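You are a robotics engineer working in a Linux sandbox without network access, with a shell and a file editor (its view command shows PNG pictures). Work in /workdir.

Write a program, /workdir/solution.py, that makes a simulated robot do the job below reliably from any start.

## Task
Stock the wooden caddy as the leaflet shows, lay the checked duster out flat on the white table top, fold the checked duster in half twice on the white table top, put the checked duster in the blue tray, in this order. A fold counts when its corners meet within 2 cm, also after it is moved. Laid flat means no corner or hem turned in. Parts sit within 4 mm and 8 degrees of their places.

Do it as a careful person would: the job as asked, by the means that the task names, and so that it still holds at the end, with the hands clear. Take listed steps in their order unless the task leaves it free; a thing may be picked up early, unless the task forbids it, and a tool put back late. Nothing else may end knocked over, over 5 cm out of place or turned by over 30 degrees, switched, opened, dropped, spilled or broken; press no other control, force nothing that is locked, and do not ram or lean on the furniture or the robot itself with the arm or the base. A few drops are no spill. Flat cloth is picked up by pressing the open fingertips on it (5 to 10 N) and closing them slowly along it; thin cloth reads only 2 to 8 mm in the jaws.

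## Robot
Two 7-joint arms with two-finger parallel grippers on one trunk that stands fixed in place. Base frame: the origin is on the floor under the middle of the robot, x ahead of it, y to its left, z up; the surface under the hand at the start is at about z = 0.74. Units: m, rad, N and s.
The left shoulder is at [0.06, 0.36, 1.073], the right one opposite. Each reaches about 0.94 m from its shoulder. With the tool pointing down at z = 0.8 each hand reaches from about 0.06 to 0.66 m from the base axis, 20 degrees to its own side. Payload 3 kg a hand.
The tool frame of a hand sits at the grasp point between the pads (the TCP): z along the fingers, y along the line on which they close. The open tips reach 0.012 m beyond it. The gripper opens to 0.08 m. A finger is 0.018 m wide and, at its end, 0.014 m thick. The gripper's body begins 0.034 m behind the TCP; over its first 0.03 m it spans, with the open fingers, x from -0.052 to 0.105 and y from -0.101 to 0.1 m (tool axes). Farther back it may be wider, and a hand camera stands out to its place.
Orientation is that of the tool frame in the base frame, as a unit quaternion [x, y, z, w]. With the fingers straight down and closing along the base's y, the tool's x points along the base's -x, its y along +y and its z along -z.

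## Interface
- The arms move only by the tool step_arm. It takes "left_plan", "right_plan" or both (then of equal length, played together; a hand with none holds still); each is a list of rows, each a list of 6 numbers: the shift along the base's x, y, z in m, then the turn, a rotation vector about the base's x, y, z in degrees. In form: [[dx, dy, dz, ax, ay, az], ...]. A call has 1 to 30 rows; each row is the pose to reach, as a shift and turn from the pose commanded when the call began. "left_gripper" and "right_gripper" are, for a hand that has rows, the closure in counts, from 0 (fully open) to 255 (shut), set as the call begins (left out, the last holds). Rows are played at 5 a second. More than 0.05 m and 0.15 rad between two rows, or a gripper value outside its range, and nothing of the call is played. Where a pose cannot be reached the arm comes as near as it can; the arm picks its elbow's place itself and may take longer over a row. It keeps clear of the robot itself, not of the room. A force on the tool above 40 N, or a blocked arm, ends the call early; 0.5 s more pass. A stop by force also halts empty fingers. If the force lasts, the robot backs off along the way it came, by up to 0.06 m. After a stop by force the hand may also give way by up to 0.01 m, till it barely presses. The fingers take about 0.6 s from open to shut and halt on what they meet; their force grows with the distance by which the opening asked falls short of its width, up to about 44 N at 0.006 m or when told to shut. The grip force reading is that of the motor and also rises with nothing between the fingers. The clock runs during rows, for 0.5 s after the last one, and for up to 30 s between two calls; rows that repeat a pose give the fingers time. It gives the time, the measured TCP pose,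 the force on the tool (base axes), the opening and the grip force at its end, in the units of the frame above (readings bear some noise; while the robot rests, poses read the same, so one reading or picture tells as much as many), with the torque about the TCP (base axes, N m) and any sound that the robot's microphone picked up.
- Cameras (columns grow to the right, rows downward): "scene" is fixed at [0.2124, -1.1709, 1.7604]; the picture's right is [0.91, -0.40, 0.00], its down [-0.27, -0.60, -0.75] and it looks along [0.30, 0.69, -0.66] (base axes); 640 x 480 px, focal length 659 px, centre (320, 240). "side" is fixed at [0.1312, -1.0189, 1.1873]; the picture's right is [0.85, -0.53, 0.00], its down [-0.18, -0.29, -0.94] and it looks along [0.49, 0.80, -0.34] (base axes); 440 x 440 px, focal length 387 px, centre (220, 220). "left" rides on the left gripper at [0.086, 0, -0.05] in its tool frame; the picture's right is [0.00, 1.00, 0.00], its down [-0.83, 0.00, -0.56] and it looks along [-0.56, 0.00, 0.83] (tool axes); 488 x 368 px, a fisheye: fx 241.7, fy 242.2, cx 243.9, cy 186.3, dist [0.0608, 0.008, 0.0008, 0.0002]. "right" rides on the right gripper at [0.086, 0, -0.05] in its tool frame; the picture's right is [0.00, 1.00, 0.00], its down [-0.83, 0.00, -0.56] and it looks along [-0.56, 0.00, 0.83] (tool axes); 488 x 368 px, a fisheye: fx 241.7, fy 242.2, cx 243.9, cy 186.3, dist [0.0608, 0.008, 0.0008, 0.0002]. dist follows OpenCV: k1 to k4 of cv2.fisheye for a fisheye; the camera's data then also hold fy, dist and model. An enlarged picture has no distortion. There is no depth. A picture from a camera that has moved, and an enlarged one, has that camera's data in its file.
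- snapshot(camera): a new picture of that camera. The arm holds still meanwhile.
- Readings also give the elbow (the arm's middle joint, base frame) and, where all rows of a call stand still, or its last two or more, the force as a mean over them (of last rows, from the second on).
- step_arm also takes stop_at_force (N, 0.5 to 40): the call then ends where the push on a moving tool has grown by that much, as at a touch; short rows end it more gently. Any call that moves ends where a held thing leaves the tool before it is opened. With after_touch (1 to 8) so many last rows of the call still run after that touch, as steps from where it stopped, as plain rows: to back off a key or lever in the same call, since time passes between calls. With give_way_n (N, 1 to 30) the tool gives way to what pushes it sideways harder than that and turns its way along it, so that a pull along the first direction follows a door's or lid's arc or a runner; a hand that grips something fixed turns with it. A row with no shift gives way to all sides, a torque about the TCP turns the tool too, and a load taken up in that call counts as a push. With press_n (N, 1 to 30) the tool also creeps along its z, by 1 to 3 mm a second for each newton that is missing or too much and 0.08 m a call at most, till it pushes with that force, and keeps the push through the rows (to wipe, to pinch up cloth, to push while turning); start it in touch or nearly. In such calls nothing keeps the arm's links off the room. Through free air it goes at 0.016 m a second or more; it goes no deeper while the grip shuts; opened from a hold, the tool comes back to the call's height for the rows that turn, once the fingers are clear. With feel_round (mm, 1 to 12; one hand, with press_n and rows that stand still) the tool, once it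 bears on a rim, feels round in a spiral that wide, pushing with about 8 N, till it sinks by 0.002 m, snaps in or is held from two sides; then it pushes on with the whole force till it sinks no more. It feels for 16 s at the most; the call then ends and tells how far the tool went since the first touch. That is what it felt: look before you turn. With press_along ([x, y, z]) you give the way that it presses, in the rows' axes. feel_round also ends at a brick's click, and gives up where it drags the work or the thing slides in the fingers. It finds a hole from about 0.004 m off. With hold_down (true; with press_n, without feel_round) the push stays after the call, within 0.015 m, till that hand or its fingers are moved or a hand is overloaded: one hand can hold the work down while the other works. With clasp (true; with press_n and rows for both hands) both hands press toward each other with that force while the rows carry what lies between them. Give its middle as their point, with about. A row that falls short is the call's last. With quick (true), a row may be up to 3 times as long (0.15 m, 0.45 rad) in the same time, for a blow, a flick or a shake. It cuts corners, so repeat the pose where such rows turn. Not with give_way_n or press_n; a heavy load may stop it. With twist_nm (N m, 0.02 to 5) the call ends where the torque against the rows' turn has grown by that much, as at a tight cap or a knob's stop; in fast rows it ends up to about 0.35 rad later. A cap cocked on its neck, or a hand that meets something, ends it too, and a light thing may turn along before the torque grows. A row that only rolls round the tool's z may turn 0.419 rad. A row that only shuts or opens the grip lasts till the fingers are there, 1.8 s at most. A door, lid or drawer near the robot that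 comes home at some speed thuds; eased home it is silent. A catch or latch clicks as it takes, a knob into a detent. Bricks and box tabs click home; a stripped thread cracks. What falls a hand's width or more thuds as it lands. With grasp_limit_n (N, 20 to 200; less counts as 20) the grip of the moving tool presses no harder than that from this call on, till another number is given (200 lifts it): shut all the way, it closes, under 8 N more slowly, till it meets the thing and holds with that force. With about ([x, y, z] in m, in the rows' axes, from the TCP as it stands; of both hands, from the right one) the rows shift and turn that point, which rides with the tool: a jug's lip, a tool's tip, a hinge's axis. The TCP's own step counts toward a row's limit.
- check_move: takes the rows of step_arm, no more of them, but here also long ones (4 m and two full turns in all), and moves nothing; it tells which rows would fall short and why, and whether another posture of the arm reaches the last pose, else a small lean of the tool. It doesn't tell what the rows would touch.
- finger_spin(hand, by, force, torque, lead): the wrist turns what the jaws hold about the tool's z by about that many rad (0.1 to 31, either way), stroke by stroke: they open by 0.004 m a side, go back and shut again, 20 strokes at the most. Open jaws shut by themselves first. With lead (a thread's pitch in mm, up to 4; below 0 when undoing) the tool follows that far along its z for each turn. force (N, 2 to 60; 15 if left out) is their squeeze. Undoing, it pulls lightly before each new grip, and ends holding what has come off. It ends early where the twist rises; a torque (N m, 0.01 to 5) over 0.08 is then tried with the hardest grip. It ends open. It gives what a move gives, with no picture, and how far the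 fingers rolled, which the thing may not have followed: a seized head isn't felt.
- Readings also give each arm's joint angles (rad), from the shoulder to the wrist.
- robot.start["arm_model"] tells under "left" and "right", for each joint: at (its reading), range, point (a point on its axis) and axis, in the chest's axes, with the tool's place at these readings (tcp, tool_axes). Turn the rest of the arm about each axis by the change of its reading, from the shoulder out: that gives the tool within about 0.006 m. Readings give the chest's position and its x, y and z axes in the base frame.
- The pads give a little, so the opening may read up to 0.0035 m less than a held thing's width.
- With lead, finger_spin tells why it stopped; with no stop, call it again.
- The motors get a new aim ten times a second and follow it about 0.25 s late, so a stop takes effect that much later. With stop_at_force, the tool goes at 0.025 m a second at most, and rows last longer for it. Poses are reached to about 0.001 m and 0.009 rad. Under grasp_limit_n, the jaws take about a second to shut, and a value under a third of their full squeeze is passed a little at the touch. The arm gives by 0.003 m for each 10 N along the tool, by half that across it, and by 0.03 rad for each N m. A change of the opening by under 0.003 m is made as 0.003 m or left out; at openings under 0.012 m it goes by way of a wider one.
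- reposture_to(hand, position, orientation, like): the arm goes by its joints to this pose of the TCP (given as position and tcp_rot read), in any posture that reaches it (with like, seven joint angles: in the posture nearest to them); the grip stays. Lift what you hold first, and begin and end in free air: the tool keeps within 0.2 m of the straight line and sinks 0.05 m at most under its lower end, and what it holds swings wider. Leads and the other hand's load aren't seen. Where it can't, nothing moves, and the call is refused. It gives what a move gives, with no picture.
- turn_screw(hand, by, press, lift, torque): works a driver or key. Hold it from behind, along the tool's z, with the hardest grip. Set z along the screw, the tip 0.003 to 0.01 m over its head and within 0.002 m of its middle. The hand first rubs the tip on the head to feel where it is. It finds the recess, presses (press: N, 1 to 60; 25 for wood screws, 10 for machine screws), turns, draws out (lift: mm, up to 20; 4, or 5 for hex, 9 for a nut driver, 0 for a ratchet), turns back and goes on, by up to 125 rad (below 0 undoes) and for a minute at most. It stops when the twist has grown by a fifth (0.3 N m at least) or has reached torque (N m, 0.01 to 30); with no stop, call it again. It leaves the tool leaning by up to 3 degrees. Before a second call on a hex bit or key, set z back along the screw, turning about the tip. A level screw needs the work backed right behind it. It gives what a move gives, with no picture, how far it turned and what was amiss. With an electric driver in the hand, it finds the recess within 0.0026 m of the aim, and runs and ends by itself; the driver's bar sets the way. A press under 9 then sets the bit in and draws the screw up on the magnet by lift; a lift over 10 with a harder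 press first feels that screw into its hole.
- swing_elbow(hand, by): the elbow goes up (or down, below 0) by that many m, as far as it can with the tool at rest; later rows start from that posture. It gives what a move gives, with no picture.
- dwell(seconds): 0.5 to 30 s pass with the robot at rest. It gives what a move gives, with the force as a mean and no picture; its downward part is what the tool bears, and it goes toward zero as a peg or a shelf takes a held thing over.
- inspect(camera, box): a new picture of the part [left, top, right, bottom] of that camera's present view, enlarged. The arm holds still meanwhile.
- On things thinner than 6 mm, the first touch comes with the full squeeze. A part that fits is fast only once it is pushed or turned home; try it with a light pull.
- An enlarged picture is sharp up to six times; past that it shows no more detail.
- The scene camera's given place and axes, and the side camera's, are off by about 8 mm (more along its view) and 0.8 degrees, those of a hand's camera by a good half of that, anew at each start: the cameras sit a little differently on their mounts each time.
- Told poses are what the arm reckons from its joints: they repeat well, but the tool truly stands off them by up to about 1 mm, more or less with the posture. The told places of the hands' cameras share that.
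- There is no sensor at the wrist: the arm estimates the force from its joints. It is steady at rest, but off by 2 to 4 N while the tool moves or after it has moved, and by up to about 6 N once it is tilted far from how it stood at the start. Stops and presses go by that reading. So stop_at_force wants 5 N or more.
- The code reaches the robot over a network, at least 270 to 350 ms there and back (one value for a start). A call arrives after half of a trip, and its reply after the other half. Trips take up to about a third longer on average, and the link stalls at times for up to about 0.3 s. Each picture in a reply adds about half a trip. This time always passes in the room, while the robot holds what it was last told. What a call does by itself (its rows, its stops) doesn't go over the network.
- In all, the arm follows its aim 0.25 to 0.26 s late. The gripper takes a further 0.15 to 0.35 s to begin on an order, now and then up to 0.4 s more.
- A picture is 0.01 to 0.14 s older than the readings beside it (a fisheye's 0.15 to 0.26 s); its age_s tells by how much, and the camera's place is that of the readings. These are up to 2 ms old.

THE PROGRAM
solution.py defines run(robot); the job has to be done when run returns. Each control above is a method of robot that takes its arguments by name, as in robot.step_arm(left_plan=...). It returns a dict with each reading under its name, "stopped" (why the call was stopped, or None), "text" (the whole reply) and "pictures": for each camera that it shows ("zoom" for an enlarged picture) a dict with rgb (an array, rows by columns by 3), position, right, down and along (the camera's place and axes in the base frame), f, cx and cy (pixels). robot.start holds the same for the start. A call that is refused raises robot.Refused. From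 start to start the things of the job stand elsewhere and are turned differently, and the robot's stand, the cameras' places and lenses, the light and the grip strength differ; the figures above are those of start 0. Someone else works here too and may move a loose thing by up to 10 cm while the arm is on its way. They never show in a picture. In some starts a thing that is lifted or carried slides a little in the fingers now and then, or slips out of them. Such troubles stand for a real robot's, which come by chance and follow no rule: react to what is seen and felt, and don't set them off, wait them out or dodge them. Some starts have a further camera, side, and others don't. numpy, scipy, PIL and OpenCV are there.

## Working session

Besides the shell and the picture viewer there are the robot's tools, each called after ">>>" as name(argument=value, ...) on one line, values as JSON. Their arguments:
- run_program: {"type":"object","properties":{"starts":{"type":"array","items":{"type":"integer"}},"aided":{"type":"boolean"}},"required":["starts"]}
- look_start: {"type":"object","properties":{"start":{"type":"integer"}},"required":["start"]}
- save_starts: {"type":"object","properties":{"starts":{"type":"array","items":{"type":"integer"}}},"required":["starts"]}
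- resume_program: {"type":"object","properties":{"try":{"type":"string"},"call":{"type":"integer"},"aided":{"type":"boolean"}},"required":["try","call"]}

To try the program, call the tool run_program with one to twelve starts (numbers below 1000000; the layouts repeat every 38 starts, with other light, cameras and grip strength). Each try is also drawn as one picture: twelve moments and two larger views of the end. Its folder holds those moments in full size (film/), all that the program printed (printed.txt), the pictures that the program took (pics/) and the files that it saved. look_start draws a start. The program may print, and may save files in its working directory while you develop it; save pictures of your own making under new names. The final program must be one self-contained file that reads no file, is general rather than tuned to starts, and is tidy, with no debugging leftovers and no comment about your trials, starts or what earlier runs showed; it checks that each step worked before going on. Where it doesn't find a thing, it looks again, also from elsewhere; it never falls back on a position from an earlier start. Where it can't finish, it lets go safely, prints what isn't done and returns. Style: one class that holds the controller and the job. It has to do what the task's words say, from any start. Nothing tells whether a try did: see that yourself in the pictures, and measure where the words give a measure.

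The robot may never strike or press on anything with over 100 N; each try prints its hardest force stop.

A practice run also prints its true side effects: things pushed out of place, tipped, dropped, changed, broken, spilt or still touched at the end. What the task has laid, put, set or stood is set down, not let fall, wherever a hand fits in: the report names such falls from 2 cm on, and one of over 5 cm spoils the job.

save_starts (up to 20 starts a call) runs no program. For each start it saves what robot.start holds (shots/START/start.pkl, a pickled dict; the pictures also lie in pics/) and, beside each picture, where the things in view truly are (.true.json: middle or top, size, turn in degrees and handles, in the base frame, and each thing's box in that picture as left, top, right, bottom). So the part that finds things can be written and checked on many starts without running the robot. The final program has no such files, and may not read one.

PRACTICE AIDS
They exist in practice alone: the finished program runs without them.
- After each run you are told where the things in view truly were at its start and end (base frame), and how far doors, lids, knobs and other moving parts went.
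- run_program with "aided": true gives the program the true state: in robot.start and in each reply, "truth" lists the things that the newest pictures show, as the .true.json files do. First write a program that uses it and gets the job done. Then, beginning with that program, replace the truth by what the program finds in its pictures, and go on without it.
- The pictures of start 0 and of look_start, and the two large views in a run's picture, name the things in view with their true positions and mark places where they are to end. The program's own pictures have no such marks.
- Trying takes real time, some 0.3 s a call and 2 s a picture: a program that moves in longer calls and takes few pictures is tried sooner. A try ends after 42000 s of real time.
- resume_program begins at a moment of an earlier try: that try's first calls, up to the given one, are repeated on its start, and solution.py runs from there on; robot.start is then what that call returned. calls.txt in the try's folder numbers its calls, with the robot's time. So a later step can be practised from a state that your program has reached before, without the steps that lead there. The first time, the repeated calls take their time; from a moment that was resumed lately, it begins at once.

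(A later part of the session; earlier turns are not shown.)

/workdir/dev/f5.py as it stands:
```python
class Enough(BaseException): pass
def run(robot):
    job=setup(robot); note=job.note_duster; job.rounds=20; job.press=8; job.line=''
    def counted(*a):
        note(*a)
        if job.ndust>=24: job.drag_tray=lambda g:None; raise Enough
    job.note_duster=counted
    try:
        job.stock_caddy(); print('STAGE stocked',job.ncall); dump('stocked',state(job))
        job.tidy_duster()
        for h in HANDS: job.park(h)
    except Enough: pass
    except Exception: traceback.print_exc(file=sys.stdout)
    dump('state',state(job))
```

View /workdir/view/a.png

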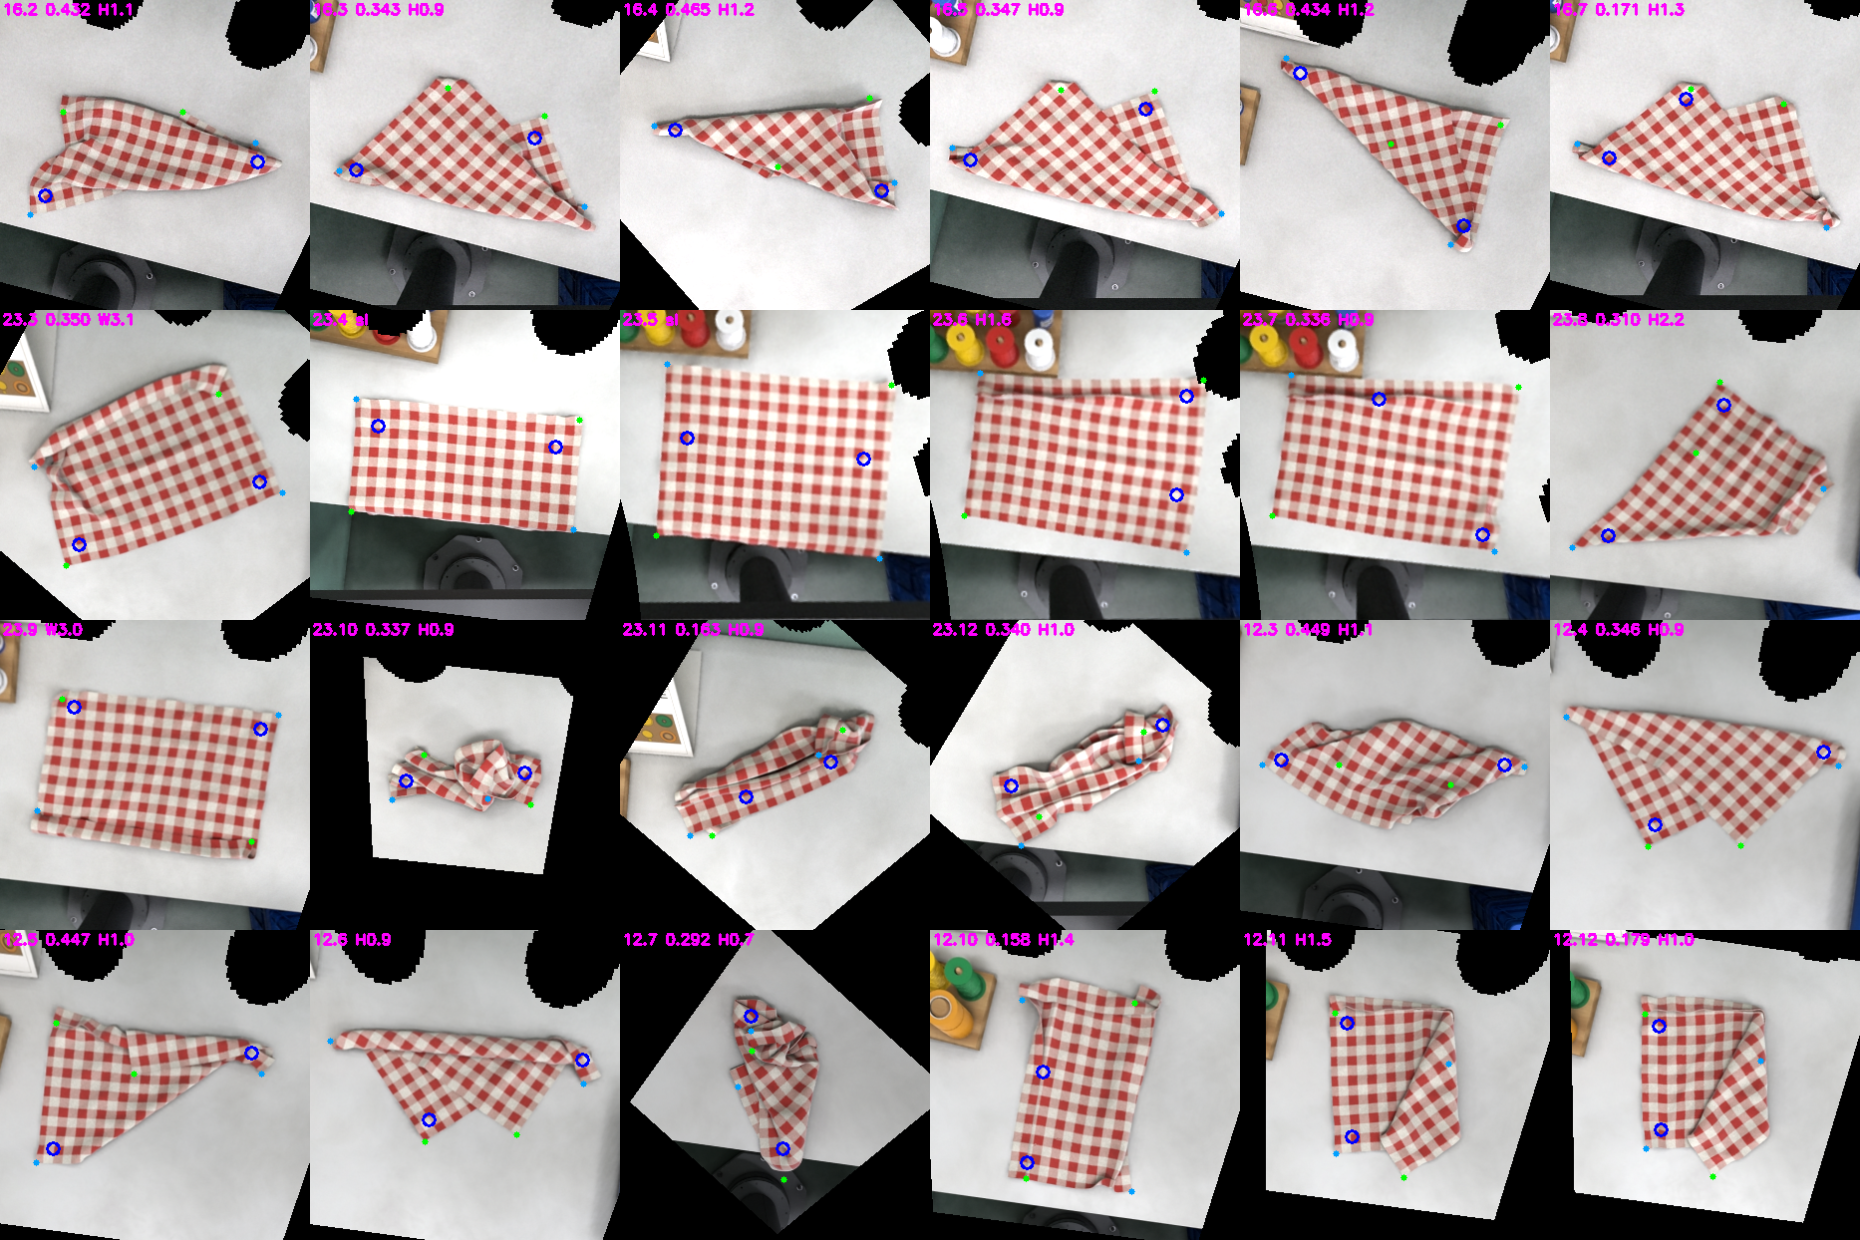

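```bash
cd /workdir && wc -l src/*.py dev/hook.py dev/f5.py && cat src/a_head.py src/b_geometry.py
```

```text
    79 src/a_head.py
   538 src/b_geometry.py
   341 src/c_control.py
   248 src/d_see.py
   255 src/e_parts.py
   270 src/f_stock.py
    55 src/g_look.py
   185 src/h_cloth.py
   116 src/i_flat.py
   124 src/j_fold.py
    40 src/k_run.py
   109 dev/hook.py
    14 dev/f5.py
  2374 total
"""Stock the caddy, lay the duster flat, fold it twice and put it in the tray.

Lengths are in metres and angles in radians, in the base frame unless said
otherwise. A pose is a 4 x 4 matrix; a place on the table is (x, y, yaw).
"""
import itertools
from collections import namedtuple
from contextlib import suppress

import cv2
import numpy as np
from scipy import ndimage
from scipy.optimize import least_squares
from scipy.spatial.transform import Rotation

HANDS = ("left", "right")
OTHER = {"left": "right", "right": "left"}
SIDE = {"left": 1.0, "right": -1.0}
FULL_OPEN = 0.08
CAMERA_SEAT = np.array([0.086, 0.0, -0.05])
STAND_HALF = np.array([0.165, 0.51])
COLUMN_RADIUS = 0.1

TABLE_Z = 0.74
TABLE_HALF = np.array([0.352, 0.685])
WALL_GAP = 0.0
TRAY_HALF = np.array([0.145, 0.1175])
TRAY_HEIGHT = 0.035
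TRAY_FLOOR = 0.004
LEAFLET_HALF_WIDTH = 0.21
LEAFLET_HEIGHT = 0.265
LEAFLET_SETBACK = 0.096
LEAFLET_DEPTH = 0.193

HUES = {"red": 2, "amber": 32, "yellow": 49, "green": 141, "blue": 221}
BOARD_HALF = np.array([0.066, 0.126])
BOARD_Z = TABLE_Z + 0.018
PEG_RADIUS, PEG_Z, DISC_RADIUS = 0.005, TABLE_Z + 0.07, 0.026
HOLE_RADIUS, HOLE_Z, DOT_RADIUS, DOT_X = 0.0173, TABLE_Z + 0.006, 0.0063, -0.056
POST_RADIUS, POST_Z, POST_XY = 0.014, TABLE_Z + 0.08, (-0.031, -0.088)
CARRY_Z = POST_Z + 0.02
JAW_PLAY = 0.011
SPINS = np.radians(np.arange(0, 360, 10))

DUSTER_HALF = np.array([0.207, 0.157])
CHECK = 0.0356
HEM_STRIPE = 0.0055
HEAP_Z = TABLE_Z + 0.07
PINCH_Z = TABLE_Z + 0.014
THINNEST = 0.0012
SLIDE_SPAN, TIP_SPAN, FOLD_SPAN = 0.02, 0.042, 0.048
INSET = 0.031
NARROWEST = 0.16
LONGEST_HANG = 0.5
DRAG = 0.06
EDGE_GAP = 0.035
PRESS_REACH = 0.41
HOVER = 0.08
GIVE = 0.00055

# A round part: its radius, the radius of its bore, its height, its outer rims as (radius, height),
# how high over its foot it is gripped, and the height at which it enters its seat.
Shape = namedtuple("Shape", "name radius bore height rims grip mouth")
SPOOL = Shape("spool", 0.022, 0.0058, 0.044, ((0.022, 0.0), (0.022, 0.044)), 0.033, PEG_Z)
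POT = Shape("pot", 0.018, 0.0, 0.048, ((0.016, 0.002), (0.018, 0.039), (0.018, 0.048)), 0.041, BOARD_Z)
ROLL = Shape("tape roll", 0.027, 0.017, 0.019, ((0.027, 0.0), (0.027, 0.019)), 0.02, POST_Z)

# A part: where its foot is and which way its axis points. The leaflet's steps give that in the caddy's frame.
Part = namedtuple("Part", "colour shape spot axis", defaults=[(0.0, 0.0, 1.0)])
STOCK = (Part("green", SPOOL, (0.036, -0.093, BOARD_Z)), Part("yellow", SPOOL, (0.036, -0.031, BOARD_Z)),
         Part("red", SPOOL, (0.036, 0.031, BOARD_Z)), Part("white", SPOOL, (0.036, 0.093, BOARD_Z)),
         Part("yellow", POT, (-0.028, -0.019, HOLE_Z)), Part("red", POT, (-0.028, 0.037, HOLE_Z)),
         Part("blue", POT, (-0.028, 0.093, HOLE_Z)),
         *(Part("amber", ROLL, (*POST_XY, BOARD_Z + below * ROLL.height)) for below in range(3)))

# A way to take cloth: how much it promises, the two spots to pinch, how far it will hang, and whether by a whole hem.
Hold = namedtuple("Hold", "merit spots hang whole")


def unit(vector):
    """The vector (or each vector of an array) scaled to length one."""
    vector = np.asarray(vector, float)
    return vector / np.maximum(np.linalg.norm(vector, axis=-1, keepdims=True), 1e-12)


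def length(vector):
    """The length of a vector, or of each vector of an array."""
    return np.linalg.norm(vector, axis=-1)


def heading(angle):
    """The level unit vector of a yaw angle."""
    return np.stack([np.cos(angle), np.sin(angle)], -1)


def bearing(vector):
    """The yaw angle of a level vector."""
    vector = np.asarray(vector)
    return np.arctan2(vector[..., 1], vector[..., 0])


def leftward(vector):
    """A level vector turned by a quarter turn to the left."""
    return np.stack([-vector[..., 1], vector[..., 0]], -1)


def wrap(angle):
    """The angle brought into -pi to pi."""
    return (angle + np.pi) % (2 * np.pi) - np.pi


def at_height(xy, z):
    """Level points with a height added."""
    xy = np.asarray(xy, float)[..., :2]
    return np.concatenate([xy, np.broadcast_to(z, xy.shape[:-1])[..., None]], -1)


def to_base(place, points):
    """Points given in the frame of a place (or of many places), in the base frame."""
    place, points = np.asarray(place, float), np.asarray(points, float)
    ahead = heading(place[..., 2])
    xy = place[..., :2] + points[..., :1] * ahead + points[..., 1:2] * leftward(ahead)
    return xy if points.shape[-1] == 2 else at_height(xy, points[..., 2])


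def to_local(place, points):
    """Level points of the base frame, in the frame of a place."""
    place = np.asarray(place, float)
    offset, ahead = np.asarray(points)[..., :2] - place[..., :2], heading(place[..., 2])
    return np.stack([(offset * ahead).sum(-1), (offset * leftward(ahead)).sum(-1)], -1)


def within(place, half, points):
    """Which points lie over the rectangle of these half sides at a place."""
    return (np.abs(to_local(place, points)) < half).all(-1)


def rigid(rotation, position):
    """The pose with this rotation matrix and position."""
    result = np.eye(4)
    result[:3, :3], result[:3, 3] = rotation, position
    return result


def upright(position, yaw=0.0):
    """The pose at a position that is only turned about the vertical."""
    return rigid(Rotation.from_rotvec([0.0, 0.0, yaw]).as_matrix(), position)


def transform(frame, points):
    """Points carried along by a pose."""
    return np.asarray(points) @ frame[:3, :3].T + frame[:3, 3]


def tool_pose(position, yaw=0.0, lean=(0.0, 0.0)):
    """A hand with its fingers down, its camera facing yaw and its jaws closing across that.

    lean is a level vector: the fingers point that way, tilted by its length.
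    """
    tilt = Rotation.from_rotvec([lean[1], -lean[0], 0.0]) * Rotation.from_rotvec([0.0, 0.0, yaw])
    return rigid(tilt.as_matrix() @ np.diag([-1.0, 1.0, -1.0]), position)


def camera_pose(eye, yaw, lean):
    """The tool pose, turned as in tool_pose, that has the hand's camera at eye."""
    pose = tool_pose(eye, yaw, lean)
    return rigid(pose[:3, :3], transform(pose, -CAMERA_SEAT))


def shifted(pose, up=0.0, level=(0.0, 0.0)):
    """The pose moved upward and along a level vector."""
    return rigid(pose[:3, :3], pose[:3, 3] + [level[0], level[1], up])


def turn_between(first, second):
    """The rotation vectors that take the first poses' axes to the second's."""
    change = second[..., :3, :3] @ np.swapaxes(first[..., :3, :3], -1, -2)
    return Rotation.from_matrix(change.reshape(-1, 3, 3)).as_rotvec().reshape(change.shape[:-1])


def subdivide(paths, step, swing):
    """Paths (per hand: alternatives x waypoints) cut into short moves that keep in step."""
    pieces = {hand: [path[:, :1]] for hand, path in paths.items()}
    for k in range(1, next(iter(paths.values())).shape[1]):
        legs = {hand: (path[:, k, :3, 3] - path[:, k - 1, :3, 3], turn_between(path[:, k - 1], path[:, k]))
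                for hand, path in paths.items()}
        count = 1 + int(max(max(length(shift).max() / step, length(turn).max() / swing)
                            for shift, turn in legs.values()))
        for hand, (shift, turn) in legs.items():
            for share in np.arange(1, count + 1) / count:
                poses = paths[hand][:, k - 1].copy()
                poses[:, :3, :3] = Rotation.from_rotvec(share * turn).as_matrix() @ poses[:, :3, :3]
                poses[:, :3, 3] += share * shift
                pieces[hand].append(poses[:, None])
    return {hand: np.concatenate(poses, 1) for hand, poses in pieces.items()}


def block(place, half, top, radius=0.0):
    """An obstacle: a box with rounded upright edges that stands on the floor."""
    return np.array([*place, *half, radius, top], float)


def side_gap(obstacle, points):
    """The level distance of points from an obstacle, below zero inside it."""
    beyond = np.abs(to_local(obstacle[:3], points)) - obstacle[3:5]
    return length(np.maximum(beyond, 0)) + np.minimum(beyond.max(-1), 0) - obstacle[5]


def gap(obstacles, points):
    """The distance of points from the nearest obstacle, below zero inside one."""
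    least = np.full(points.shape[:-1], 1.0)
    for obstacle in obstacles:
        near = points[..., 2] < obstacle[6] + 0.12
        aside, above = side_gap(obstacle, points[near]), points[near][:, 2] - obstacle[6]
        distance = np.hypot(np.maximum(aside, 0), np.maximum(above, 0)) + np.minimum(np.maximum(aside, above), 0)
        least[near] = np.minimum(least[near], distance)
    return least


def rectangle(half):
    """The corners of a rectangle about the origin, anticlockwise."""
    return np.array([[1, 1], [-1, 1], [-1, -1], [1, -1]]) * np.asarray(half, float)


def along_sides(corners, count=24):
    """Points spread over the sides of a polygon: the first of each side, then the second, and so on."""
    return np.concatenate(np.linspace(corners, np.roll(corners, -1, 0), count))


def grid(*axes):
    """All combinations of the values on the axes, one a row."""
    return np.stack(np.meshgrid(*axes, indexing="ij"), -1).reshape(-1, len(axes))


def project(view, points):
    """The pixels at which a view shows points."""
    local = (np.asarray(points) - view["frame"][:3, 3]) @ view["frame"][:3, :3]
    if view["dist"] is None:
        scale = 1 / np.maximum(local[..., 2], 1e-4)
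    else:
        radius = np.maximum(np.hypot(local[..., 0], local[..., 1]), 1e-9)
        angle = np.arctan2(radius, local[..., 2])
        scale = angle * np.polyval([*view["dist"][::-1], 1.0], angle ** 2) / radius
    return view["centre"] + view["focal"] * local[..., :2] * scale[..., None]


def sight_lines(view, pixels):
    """The directions in which a view's pixels look."""
    flat = (np.asarray(pixels, float) - view["centre"]) / view["focal"]
    if view["dist"] is None:
        local = unit(at_height(flat, 1.0))
    else:
        angles = np.linspace(0, 1.6, 800)
        angle = np.interp(length(flat), angles * np.polyval([*view["dist"][::-1], 1.0], angles ** 2), angles)
        local = at_height(unit(flat) * np.sin(angle)[..., None], np.cos(angle))
    return local @ view["frame"][:3, :3].T


def ground(view):
    """Where the sight line of each pixel of a view meets the plane of the table."""
    rows, columns = view["image"].shape[:2]
    lines = sight_lines(view, np.stack(np.meshgrid(np.arange(columns), np.arange(rows)), -1))
    eye = view["frame"][:3, 3]
    return eye + lines * (TABLE_Z - eye[2]) / np.minimum(lines[..., 2:], -0.01)


def sample(view, points, image=None):
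    """What a view (or an image made of it) shows at points; NaN where they are hidden."""
    image = view["image"] if image is None else image
    pixels = project(view, points).astype(np.float32)
    count = pixels.size // 2
    rows = np.resize(pixels, (count // 1024 + 1, 1024, 2))
    values = cv2.remap(image, rows, None, cv2.INTER_LINEAR, borderValue=(np.nan,) * 4)
    return values.reshape(-1, *image.shape[2:])[:count].reshape(*pixels.shape[:-1], *image.shape[2:])


def level_grid(centre, reach, step, z):
    """A square raster of points about a centre; columns run along x and rows along y."""
    ticks = np.arange(-round(reach / step), round(reach / step) + 1) * step
    return at_height(np.stack(np.meshgrid(ticks, ticks), -1) + np.asarray(centre)[:2], z)


def lightness(image):
    """High on the table and on most things on it, low on the green walls and the dark floor."""
    red, green, blue = np.moveaxis(np.log(image + 8), -1, 0)
    return np.maximum(red, blue) - 5 * np.clip(np.minimum(green - red, 3 * (green - blue)), 0, 0.2)


def blueness(image):
    """High on what is blue."""
    return 2 * np.clip(np.log((image[..., 2] + 8) / (image[..., :2].max(-1) + 8)), 0, 0.5)


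def tint(image, colour):
    """From 0 to 1: how clearly each pixel has a colour. White stands for any light grey."""
    hue, saturation, value = np.moveaxis(cv2.cvtColor(np.nan_to_num(image), cv2.COLOR_RGB2HSV), -1, 0)
    if colour == "white":
        share = np.clip((0.25 - saturation) / 0.1, 0, 1) * np.clip((value - 70) / 40, 0, 1)
    else:
        least = 0.25 if colour == "amber" else 0.35
        off = np.abs((hue - HUES[colour] + 180) % 360 - 180)
        share = np.clip((saturation - least) / 0.15, 0, 1) * np.clip((11 - off) / 4, 0, 1) * (value > 25)
    return np.where(np.isfinite(image[..., 0]), share, np.nan).astype(np.float32)


def redness(image):
    """High on what is red or pink, as three in four of the duster's checks are; about zero on the table."""
    red, green, blue = np.moveaxis(np.log(image + 8), -1, 0)
    return red - green - np.abs(green - blue)


def reddish(image):
    """From 0 to 1: how clearly each pixel is red or pink, as three in four of the duster's checks are."""
    red, green, blue = np.moveaxis(np.log(image + 8), -1, 0)
    return np.clip((red - green - 1.5 * np.abs(green - blue) - 0.05) / 0.08, 0, 1)


def disc(radius):
    """A round brush of a radius in pixels."""
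    return cv2.getStructuringElement(cv2.MORPH_ELLIPSE, (2 * radius + 1,) * 2)


def largest_patch(mask, reach):
    """The rows and columns of the border of a mask's largest patch, gaps of a reach (in pixels) closed."""
    borders, _ = cv2.findContours(cv2.morphologyEx(mask, cv2.MORPH_CLOSE, disc(reach)), cv2.RETR_EXTERNAL,
                                  cv2.CHAIN_APPROX_NONE)
    return tuple(max(borders, key=cv2.contourArea, default=np.zeros((0, 1, 2), int))[::-1, 0, ::-1].T)


def evenly(loop, step):
    """Points a step apart along a closed line, slightly smoothed."""
    loop = ndimage.gaussian_filter1d(loop, 1.5, axis=0, mode="wrap")
    loop = np.vstack([loop, loop[:1]])
    run = np.r_[0.0, np.cumsum(length(np.diff(loop, axis=0)))]
    return np.transpose([np.interp(np.arange(0, run[-1], step), run, axis) for axis in loop.T])


def hull_line(outline):
    """The outline with its bays bridged."""
    hull = outline[cv2.convexHull(np.float32(outline), returnPoints=False)[:, 0]]
    return np.vstack([np.linspace(start, end, 1 + int(length(end - start) / 0.002), endpoint=False)
                      for start, end in zip(hull, np.roll(hull, -1, 0))])


def line_through(points):
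    """The middle of points and the way, from the first toward the last, of the line that fits them best."""
    way = np.linalg.svd(points - points.mean(0), full_matrices=False)[2][0]
    return points.mean(0), way * np.sign(way @ (points[-1] - points[0]))


def crossing(first, second):
    """Where two level lines, each a point and a way, meet."""
    return first[0] + first[1] * np.linalg.lstsq(np.c_[first[1], -second[1]], second[0] - first[0], rcond=None)[0][0]


def tips_of(outline):
    """The tips of an outline, as rows of x, y, the yaw that each points to and its angle.

    A tip with square sides is taken to be where they meet, for a cream check there is not in the outline.
    """
    ahead, behind = (unit(np.roll(outline, -reach, 0) - outline) for reach in (25, -25))
    angles, tips = (bearing(behind) - bearing(ahead)) % (2 * np.pi), []
    for k in np.flatnonzero((angles == ndimage.minimum_filter1d(angles, 51, mode="wrap")) & (angles < 2.35)):
        sides = [line_through(outline[(k + way * np.arange(9, 42)) % len(outline)]) for way in (1, -1)]
        corner, cosine = crossing(*sides), sides[0][1] @ sides[1][1]
        if abs(cosine) < 0.4 and length(corner - outline[k]) < 0.02:
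            tips.append([*corner, bearing(-sides[0][1] - sides[1][1]), np.arccos(cosine)])
        else:
            tips.append([*outline[k], bearing(-ahead[k] - behind[k]), angles[k]])
    return np.reshape(tips, (-1, 4))


def hem_marks(view, outline):
    """Along an outline: about 1 on a red hem, -1 on a cream one, and unsteady on a fold.

    The first stripe runs along every hem at the same distance from it.
    """
    ways = ndimage.uniform_filter1d(np.roll(outline, -9, 0) - np.roll(outline, 9, 0), 9, axis=0, mode="wrap")
    places = np.c_[ndimage.uniform_filter1d(outline, 17, axis=0, mode="wrap"), bearing(ways)]
    patch = CHECK * grid(np.arange(-3.5, 4) / 8, np.arange(1, 13) / 12)
    points = at_height(to_base(places[:, None], patch), TABLE_Z + 0.004)
    tones = np.nan_to_num(sample(view, points, redness(view["image"])))
    return (tones * np.cos(2 * np.pi * (patch[:, 1] - HEM_STRIPE) / CHECK)).mean(1) / (0.45 * tones.std() + 1e-6)


def hems_of(outline, marks):
    """The stretches of hem in an outline: their points, and at which of their two ends they meet another squarely."""
    kinds = np.round(ndimage.median_filter(marks, 21, mode="wrap")).clip(-1, 1)
    square, cut = np.zeros(len(outline), bool), 0
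    for tip in tips_of(outline):
        cut = length(outline - tip[:2]).argmin()
        sides = (cut + np.outer([1, -1], np.arange(30))) % len(outline)
        kinds[sides[:, :15]], kinds[cut] = kinds[sides[:, 15:16]], 0
        square[sides[:, 1]] = abs(tip[3] - np.pi / 2) < 0.45 and np.abs(marks[sides[:, 14:]].mean(1)).min() > 0.55
    runs = [list(run) for kind, run in itertools.groupby(np.roll(np.arange(len(outline)), -cut), kinds.item) if kind]
    return [(outline[run], square[[run[0], run[-1]]]) for run in runs]


def holds_of(outline, marks, table):
    """Ways to take cloth with two hands, so that it hangs more open: by a hem, the more of it the better, or by tips."""
    holds = []
    for points, square in hems_of(outline, marks):
        run = length(np.diff(points[::5], axis=0)).sum() + 0.014
        overhangs = ~within(table, TABLE_HALF - 0.008, points[[0, -1]])
        whole, square = np.abs(run - 2 * DUSTER_HALF).min() < 0.018 or overhangs.sum() == 1, square | (overhangs > overhangs[::-1])
        merit, square = 0.3 + 2.5 * run + 0.6 * square.sum() + 0.5 * whole, square & (whole or not square.all())
        spare = length(points[0] - points[-1]) - NARROWEST - INSET * square.sum()
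        insets = np.where(square, INSET, min(spare / max(2 - square.sum(), 1), 0.055))
        if spare > 0 and insets.min() > 0.006 and not overhangs.all():
            ends = [way[int(inset / 0.002) - 2:][:16] for way, inset in zip((points, points[::-1]), insets)]
            spots = [end[0] + side * INSET * unit(leftward(end[-1] - end[0])) for end, side in zip(ends, (1, -1))]
            hang = np.interp(run, [0.3, 0.33, 0.34, 0.4], [0.365, 0.365, 0.29, 0.265])
            holds.append(Hold(merit, np.array(spots), hang, square.all()))
    for pair in itertools.combinations(tips_of(outline), 2):
        spots = np.array([to_base(tip[:3], [-0.04, 0.0]) for tip in pair])
        span = length(spots[0] - spots[1])
        if span > 0.2:
            holds.append(Hold(1.3 + span - 0.2 * (pair[0][3] + pair[1][3]), spots, np.interp(span, [0.27, 0.3, 0.42], [0.36, 0.28, 0.25]), False))
    return holds


def sheet_fit(outline, half):
    """The place at which a rectangle of these half sides covers an outline and runs along most of it."""
    def rate(places, step):
        beyond = (np.abs(to_local(places[:, None], outline[::4])) - half).max(-1) / (step + 0.004)
        return np.exp(-beyond ** 2) - (beyond > 1)

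    offsets = np.linspace(-0.05, 0.05, 11)
    places = grid(offsets, offsets, np.arange(0, np.pi, 0.05)) + [*(outline.min(0) + outline.max(0)) / 2, 0]
    return best_place(rate, places, 0.01, 0.001, length(half))[0]


def corners_of(outline, half):
    """The corners, anticlockwise, at which the four sides of a sheet meet; its first side spans half[0] twice."""
    outline = hull_line(outline)
    local = to_local(sheet_fit(outline, half), outline)
    local = (local - local.min(0)) / np.ptp(local, axis=0) - 0.5
    sides = [line_through(outline[(local @ way > 0) & (np.abs(local @ leftward(way)) < 0.8 * (local @ way))])
             for way in heading(np.arange(4) * np.pi / 2)]
    return np.array([crossing(sides[k], sides[k - 3]) for k in range(4)])


def lies_flat(outline, marks, slack):
    """Whether an outline is four whole, straight hems with their corners, give or take slack."""
    corners = corners_of(outline, DUSTER_HALF)
    excess = length(corners - np.roll(corners, -1, 0)) - np.tile(2 * DUSTER_HALF, 2)
    ways = outline - along_sides(corners, 14)[:, None]
    misses, marks = length(ways).min(1), marks[length(ways).argmin(1)].reshape(-1, 4)[1:-1]
    print("  lies", np.round(np.r_[excess, misses[:4].max(), misses[4:-4].max()] * 1000), marks.mean(0).round(2))
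    return (np.abs(excess - 0.002).max() < 0.012 + slack and misses.max() < 0.012 + slack / 4
            and (marks.mean(0)[:2] * marks.mean(0)[2:]).max() < -0.4)


def tracks_of(grip, rows):
    """Each hand's rows of x, y, yaw and z, as a grip (each hand's place in it) goes along rows."""
    return {hand: np.c_[to_base(rows[:, :3], place[:2]), rows[:, 2] + place[2], rows[:, 3]]
            for hand, place in grip.items()}


def ring_mean(image, inner, outer):
    """At each pixel, the mean of an image between two radii (in pixels)."""
    distance = length(level_grid((0, 0), outer + 1, 1, 0))
    ring = np.clip(np.minimum(outer - distance, distance - inner) + 0.5, 0, 1)
    return cv2.filter2D(image, -1, ring / ring.sum())


def circle(centre, radius, count=40):
    """Points on a level circle."""
    return np.asarray(centre) + at_height(radius * heading(np.linspace(0, 2 * np.pi, count, endpoint=False)), 0.0)


def rim(centre, radius, count=40):
    """Short strokes (pairs of points) along a level circle."""
    points = circle(centre, radius, count)
    return np.stack([points, points + 0.01 * at_height(leftward(points - centre), 0.0)], 1)


def pose_of(part):
    """The pose of a part (or of many), with z along its axis and y level."""
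    axis = unit(part.axis)
    across = at_height(leftward(heading(bearing(axis))), 0.0)
    pose = np.tile(np.eye(4), (*axis.shape[:-1], 1, 1))
    pose[..., :3, :] = np.stack([np.cross(across, axis), across, axis, part.spot], -1)
    return pose


def middle_of(part):
    """The middle of a part."""
    return part.spot + unit(part.axis) * part.shape.height / 2


def flipped(part):
    """A part turned end over end."""
    return part._replace(spot=2 * middle_of(part) - part.spot, axis=-unit(part.axis))


def stands(part):
    """Whether a part stands upright on the table."""
    return part.axis[2] > 0.99 and part.spot[2] < TABLE_Z + 0.002


def hull_of(part, margin=0.003):
    """Points that span a part (or each of many)."""
    points = np.vstack([circle([0, 0, up + np.sign(up - 0.01) * margin], radius + margin, 24)
                        for radius, up in part.shape.rims])
    pose = pose_of(part)
    return points @ np.swapaxes(pose[..., :3, :3], -1, -2) + pose[..., None, :3, 3]


def block_of(part):
    """A part as an obstacle."""
    rise, level, (_, radius, _, height, *_) = abs(part.axis[2]), length(part.axis[:2]), part.shape
    return block([*middle_of(part)[:2], bearing(part.axis)], (level * height / 2, (1 - rise) * radius),
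                 middle_of(part)[2] + rise * height / 2 + level * radius, rise * radius)


def hull_of_block(obstacle, margin=0.003):
    """Points that span what stands of an obstacle above the table."""
    rounded = circle([0, 0, 0], obstacle[5] + margin, 12)[:, :2]
    outline = to_base(obstacle[:3], np.concatenate(along_sides(rectangle(obstacle[3:5]), 6)[:, None] + rounded))
    return np.vstack([at_height(outline, TABLE_Z), at_height(outline, obstacle[6] + margin)])


def covered(view, hulls):
    """The pixels of a view that convex bodies, each given by points, take up."""
    mask = np.zeros(view["image"].shape[:2], np.uint8)
    for points in hulls:
        pixels = np.clip(np.round(project(view, points)), -5000, 5000).astype(np.int32)
        cv2.fillConvexPoly(mask, cv2.convexHull(pixels), 1)
    return mask > 0


def outline_match(views, silhouettes, parts):
    """Up to 1 for each of many parts: how well its outlines fill the silhouettes of views."""
    total, hulls = np.zeros(len(parts.spot)), hull_of(parts, 0.0)
    for view, layer in zip(views, silhouettes):
        for k, outline in enumerate(np.int32(4 * project(view, hulls) - 6)):
            mask = cv2.fillConvexPoly(np.zeros(layer.shape, np.uint8), cv2.convexHull(outline), 1, shift=4)
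            total[k] += layer[mask > 0].sum()
    return total / max(sum(layer[layer > 0].sum() for layer in silhouettes), 1)


def edge_ways(image):
    """At each pixel, a vector at twice the angle of the edges about it, and as long (up to 1) as they are clear."""
    down, right = np.gradient(cv2.GaussianBlur(np.log(image.mean(-1) + 20), (0, 0), 2))
    down, right = (slope - cv2.GaussianBlur(slope, (0, 0), 6) for slope in (down, right))
    sums = cv2.GaussianBlur(np.dstack([down ** 2 - right ** 2, -2 * down * right, down ** 2 + right ** 2]), (0, 0), 2)
    return np.nan_to_num(sums[..., :2] / (sums[..., 2:] + 2e-5))


def ridge_match(views, ways, spools):
    """Up to 1 for each of many spools: how well its ridges, rims and bore run along the edges of views."""
    strokes = np.vstack([rim([0, 0, up], SPOOL.radius - 0.002, 20) for up in np.linspace(0.003, 0.041, 7)])
    normals = at_height(unit(strokes[:, 0, :2]), 0.0)
    for up, radius in itertools.product((0.0, SPOOL.height), (SPOOL.radius, SPOOL.bore)):
        strokes = np.vstack([strokes, rim([0, 0, up], radius, 20)])
        normals = np.vstack([normals, np.tile([0.0, 0.0, np.sign(up - 0.01)], (20, 1))])
    pose, total, weight = pose_of(spools), 0.0, 0.0
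    strokes = np.einsum("nij,mkj->nmki", pose[:, :3, :3], strokes) + pose[:, None, None, :3, 3]
    normals = np.einsum("nij,mj->nmi", pose[:, :3, :3], normals)
    for view, layer in zip(views, ways):
        facing = np.clip(3 * (unit(view["frame"][:3, 3] - strokes[:, :, 0]) * normals).sum(-1), 0, 1)
        doubled = heading(2 * bearing(np.diff(project(view, strokes), axis=2)[:, :, 0]))
        total += (facing * np.nansum(sample(view, strokes[:, :, 0], layer) * doubled, -1)).sum(1)
        weight += facing.sum(1)
    return total / weight


def best_place(rate, places, step, finest, size):
    """Search from places, about step apart, for the one that rate(places, step) likes best.

    rate gives a row of marks for each place. Gives the place and its marks.
    """
    while True:
        marks = rate(places, step)
        order = np.argsort(-marks.sum(1))
        if step < finest:
            return places[order[0]], marks[order[0]]
        step /= 1.6
        nearby = grid(*[np.linspace(-step, step, 4)] * 3) / [1, 1, size]
        places = (places[order[:16], None] + nearby).reshape(-1, 3)


def fit_edges(view, strokes, pose, freedom, reaches=(6, 4, 2.5, 2)):
    """Move a body till its edges, given as strokes in its own frame, lie on those of a view.

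    freedom tells how far it may shift along and turn about its own axes; reaches are in pixels.
    Gives its pose and the share of the strokes in sight that lie on an edge.
    """
    image, free = view["image"] - 0.55 * view["image"].mean(-1, keepdims=True), np.flatnonzero(freedom)

    def posed(amounts):
        change = np.zeros(6)
        change[free] = amounts * np.asarray(freedom)[free]
        return pose @ rigid(Rotation.from_rotvec(change[3:]).as_matrix(), change[:3])

    def misses(amounts, points, edges, normals):
        return np.r_[((project(view, transform(posed(amounts), points)) - edges) * normals).sum(1), 0.3 * amounts]

    amounts = np.zeros(len(free))
    for reach in reaches:
        pixels, ticks = project(view, transform(posed(amounts), strokes)), np.arange(-reach, reach + 0.1, 0.25)
        normals = unit(leftward(pixels[:, 1] - pixels[:, 0]))
        ahead, behind = (cv2.remap(image, np.float32(pixels[:, :1] + (ticks + way)[:, None] * normals[:, None]),
                                   None, cv2.INTER_LINEAR, borderValue=(np.nan,) * 4) for way in (1.0, -1.0))
        steps = length(ahead - behind)
        seen, steps = np.isfinite(steps).all(1), np.nan_to_num(steps)
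        peaks = ticks[steps.argmax(1)]
        weights = np.maximum(steps - 0.7 * steps.max(1, keepdims=True), 0) * (np.abs(ticks - peaks[:, None]) < 1.6)
        edges = pixels[:, 0] + (weights @ ticks / (weights.sum(1) + 1e-9))[:, None] * normals
        clear = seen & (steps.max(1) > 3.5) & (np.abs(peaks) < reach)
        best = least_squares(misses, amounts, args=(strokes[clear, 0], edges[clear], normals[clear]),
                             loss="cauchy", f_scale=reach / 8, max_nfev=20)
        amounts = best.x
    return posed(amounts), (np.abs(best.fun[:clear.sum()]) < 0.7).sum() / max(seen.sum(), 0.3 * len(strokes))
```

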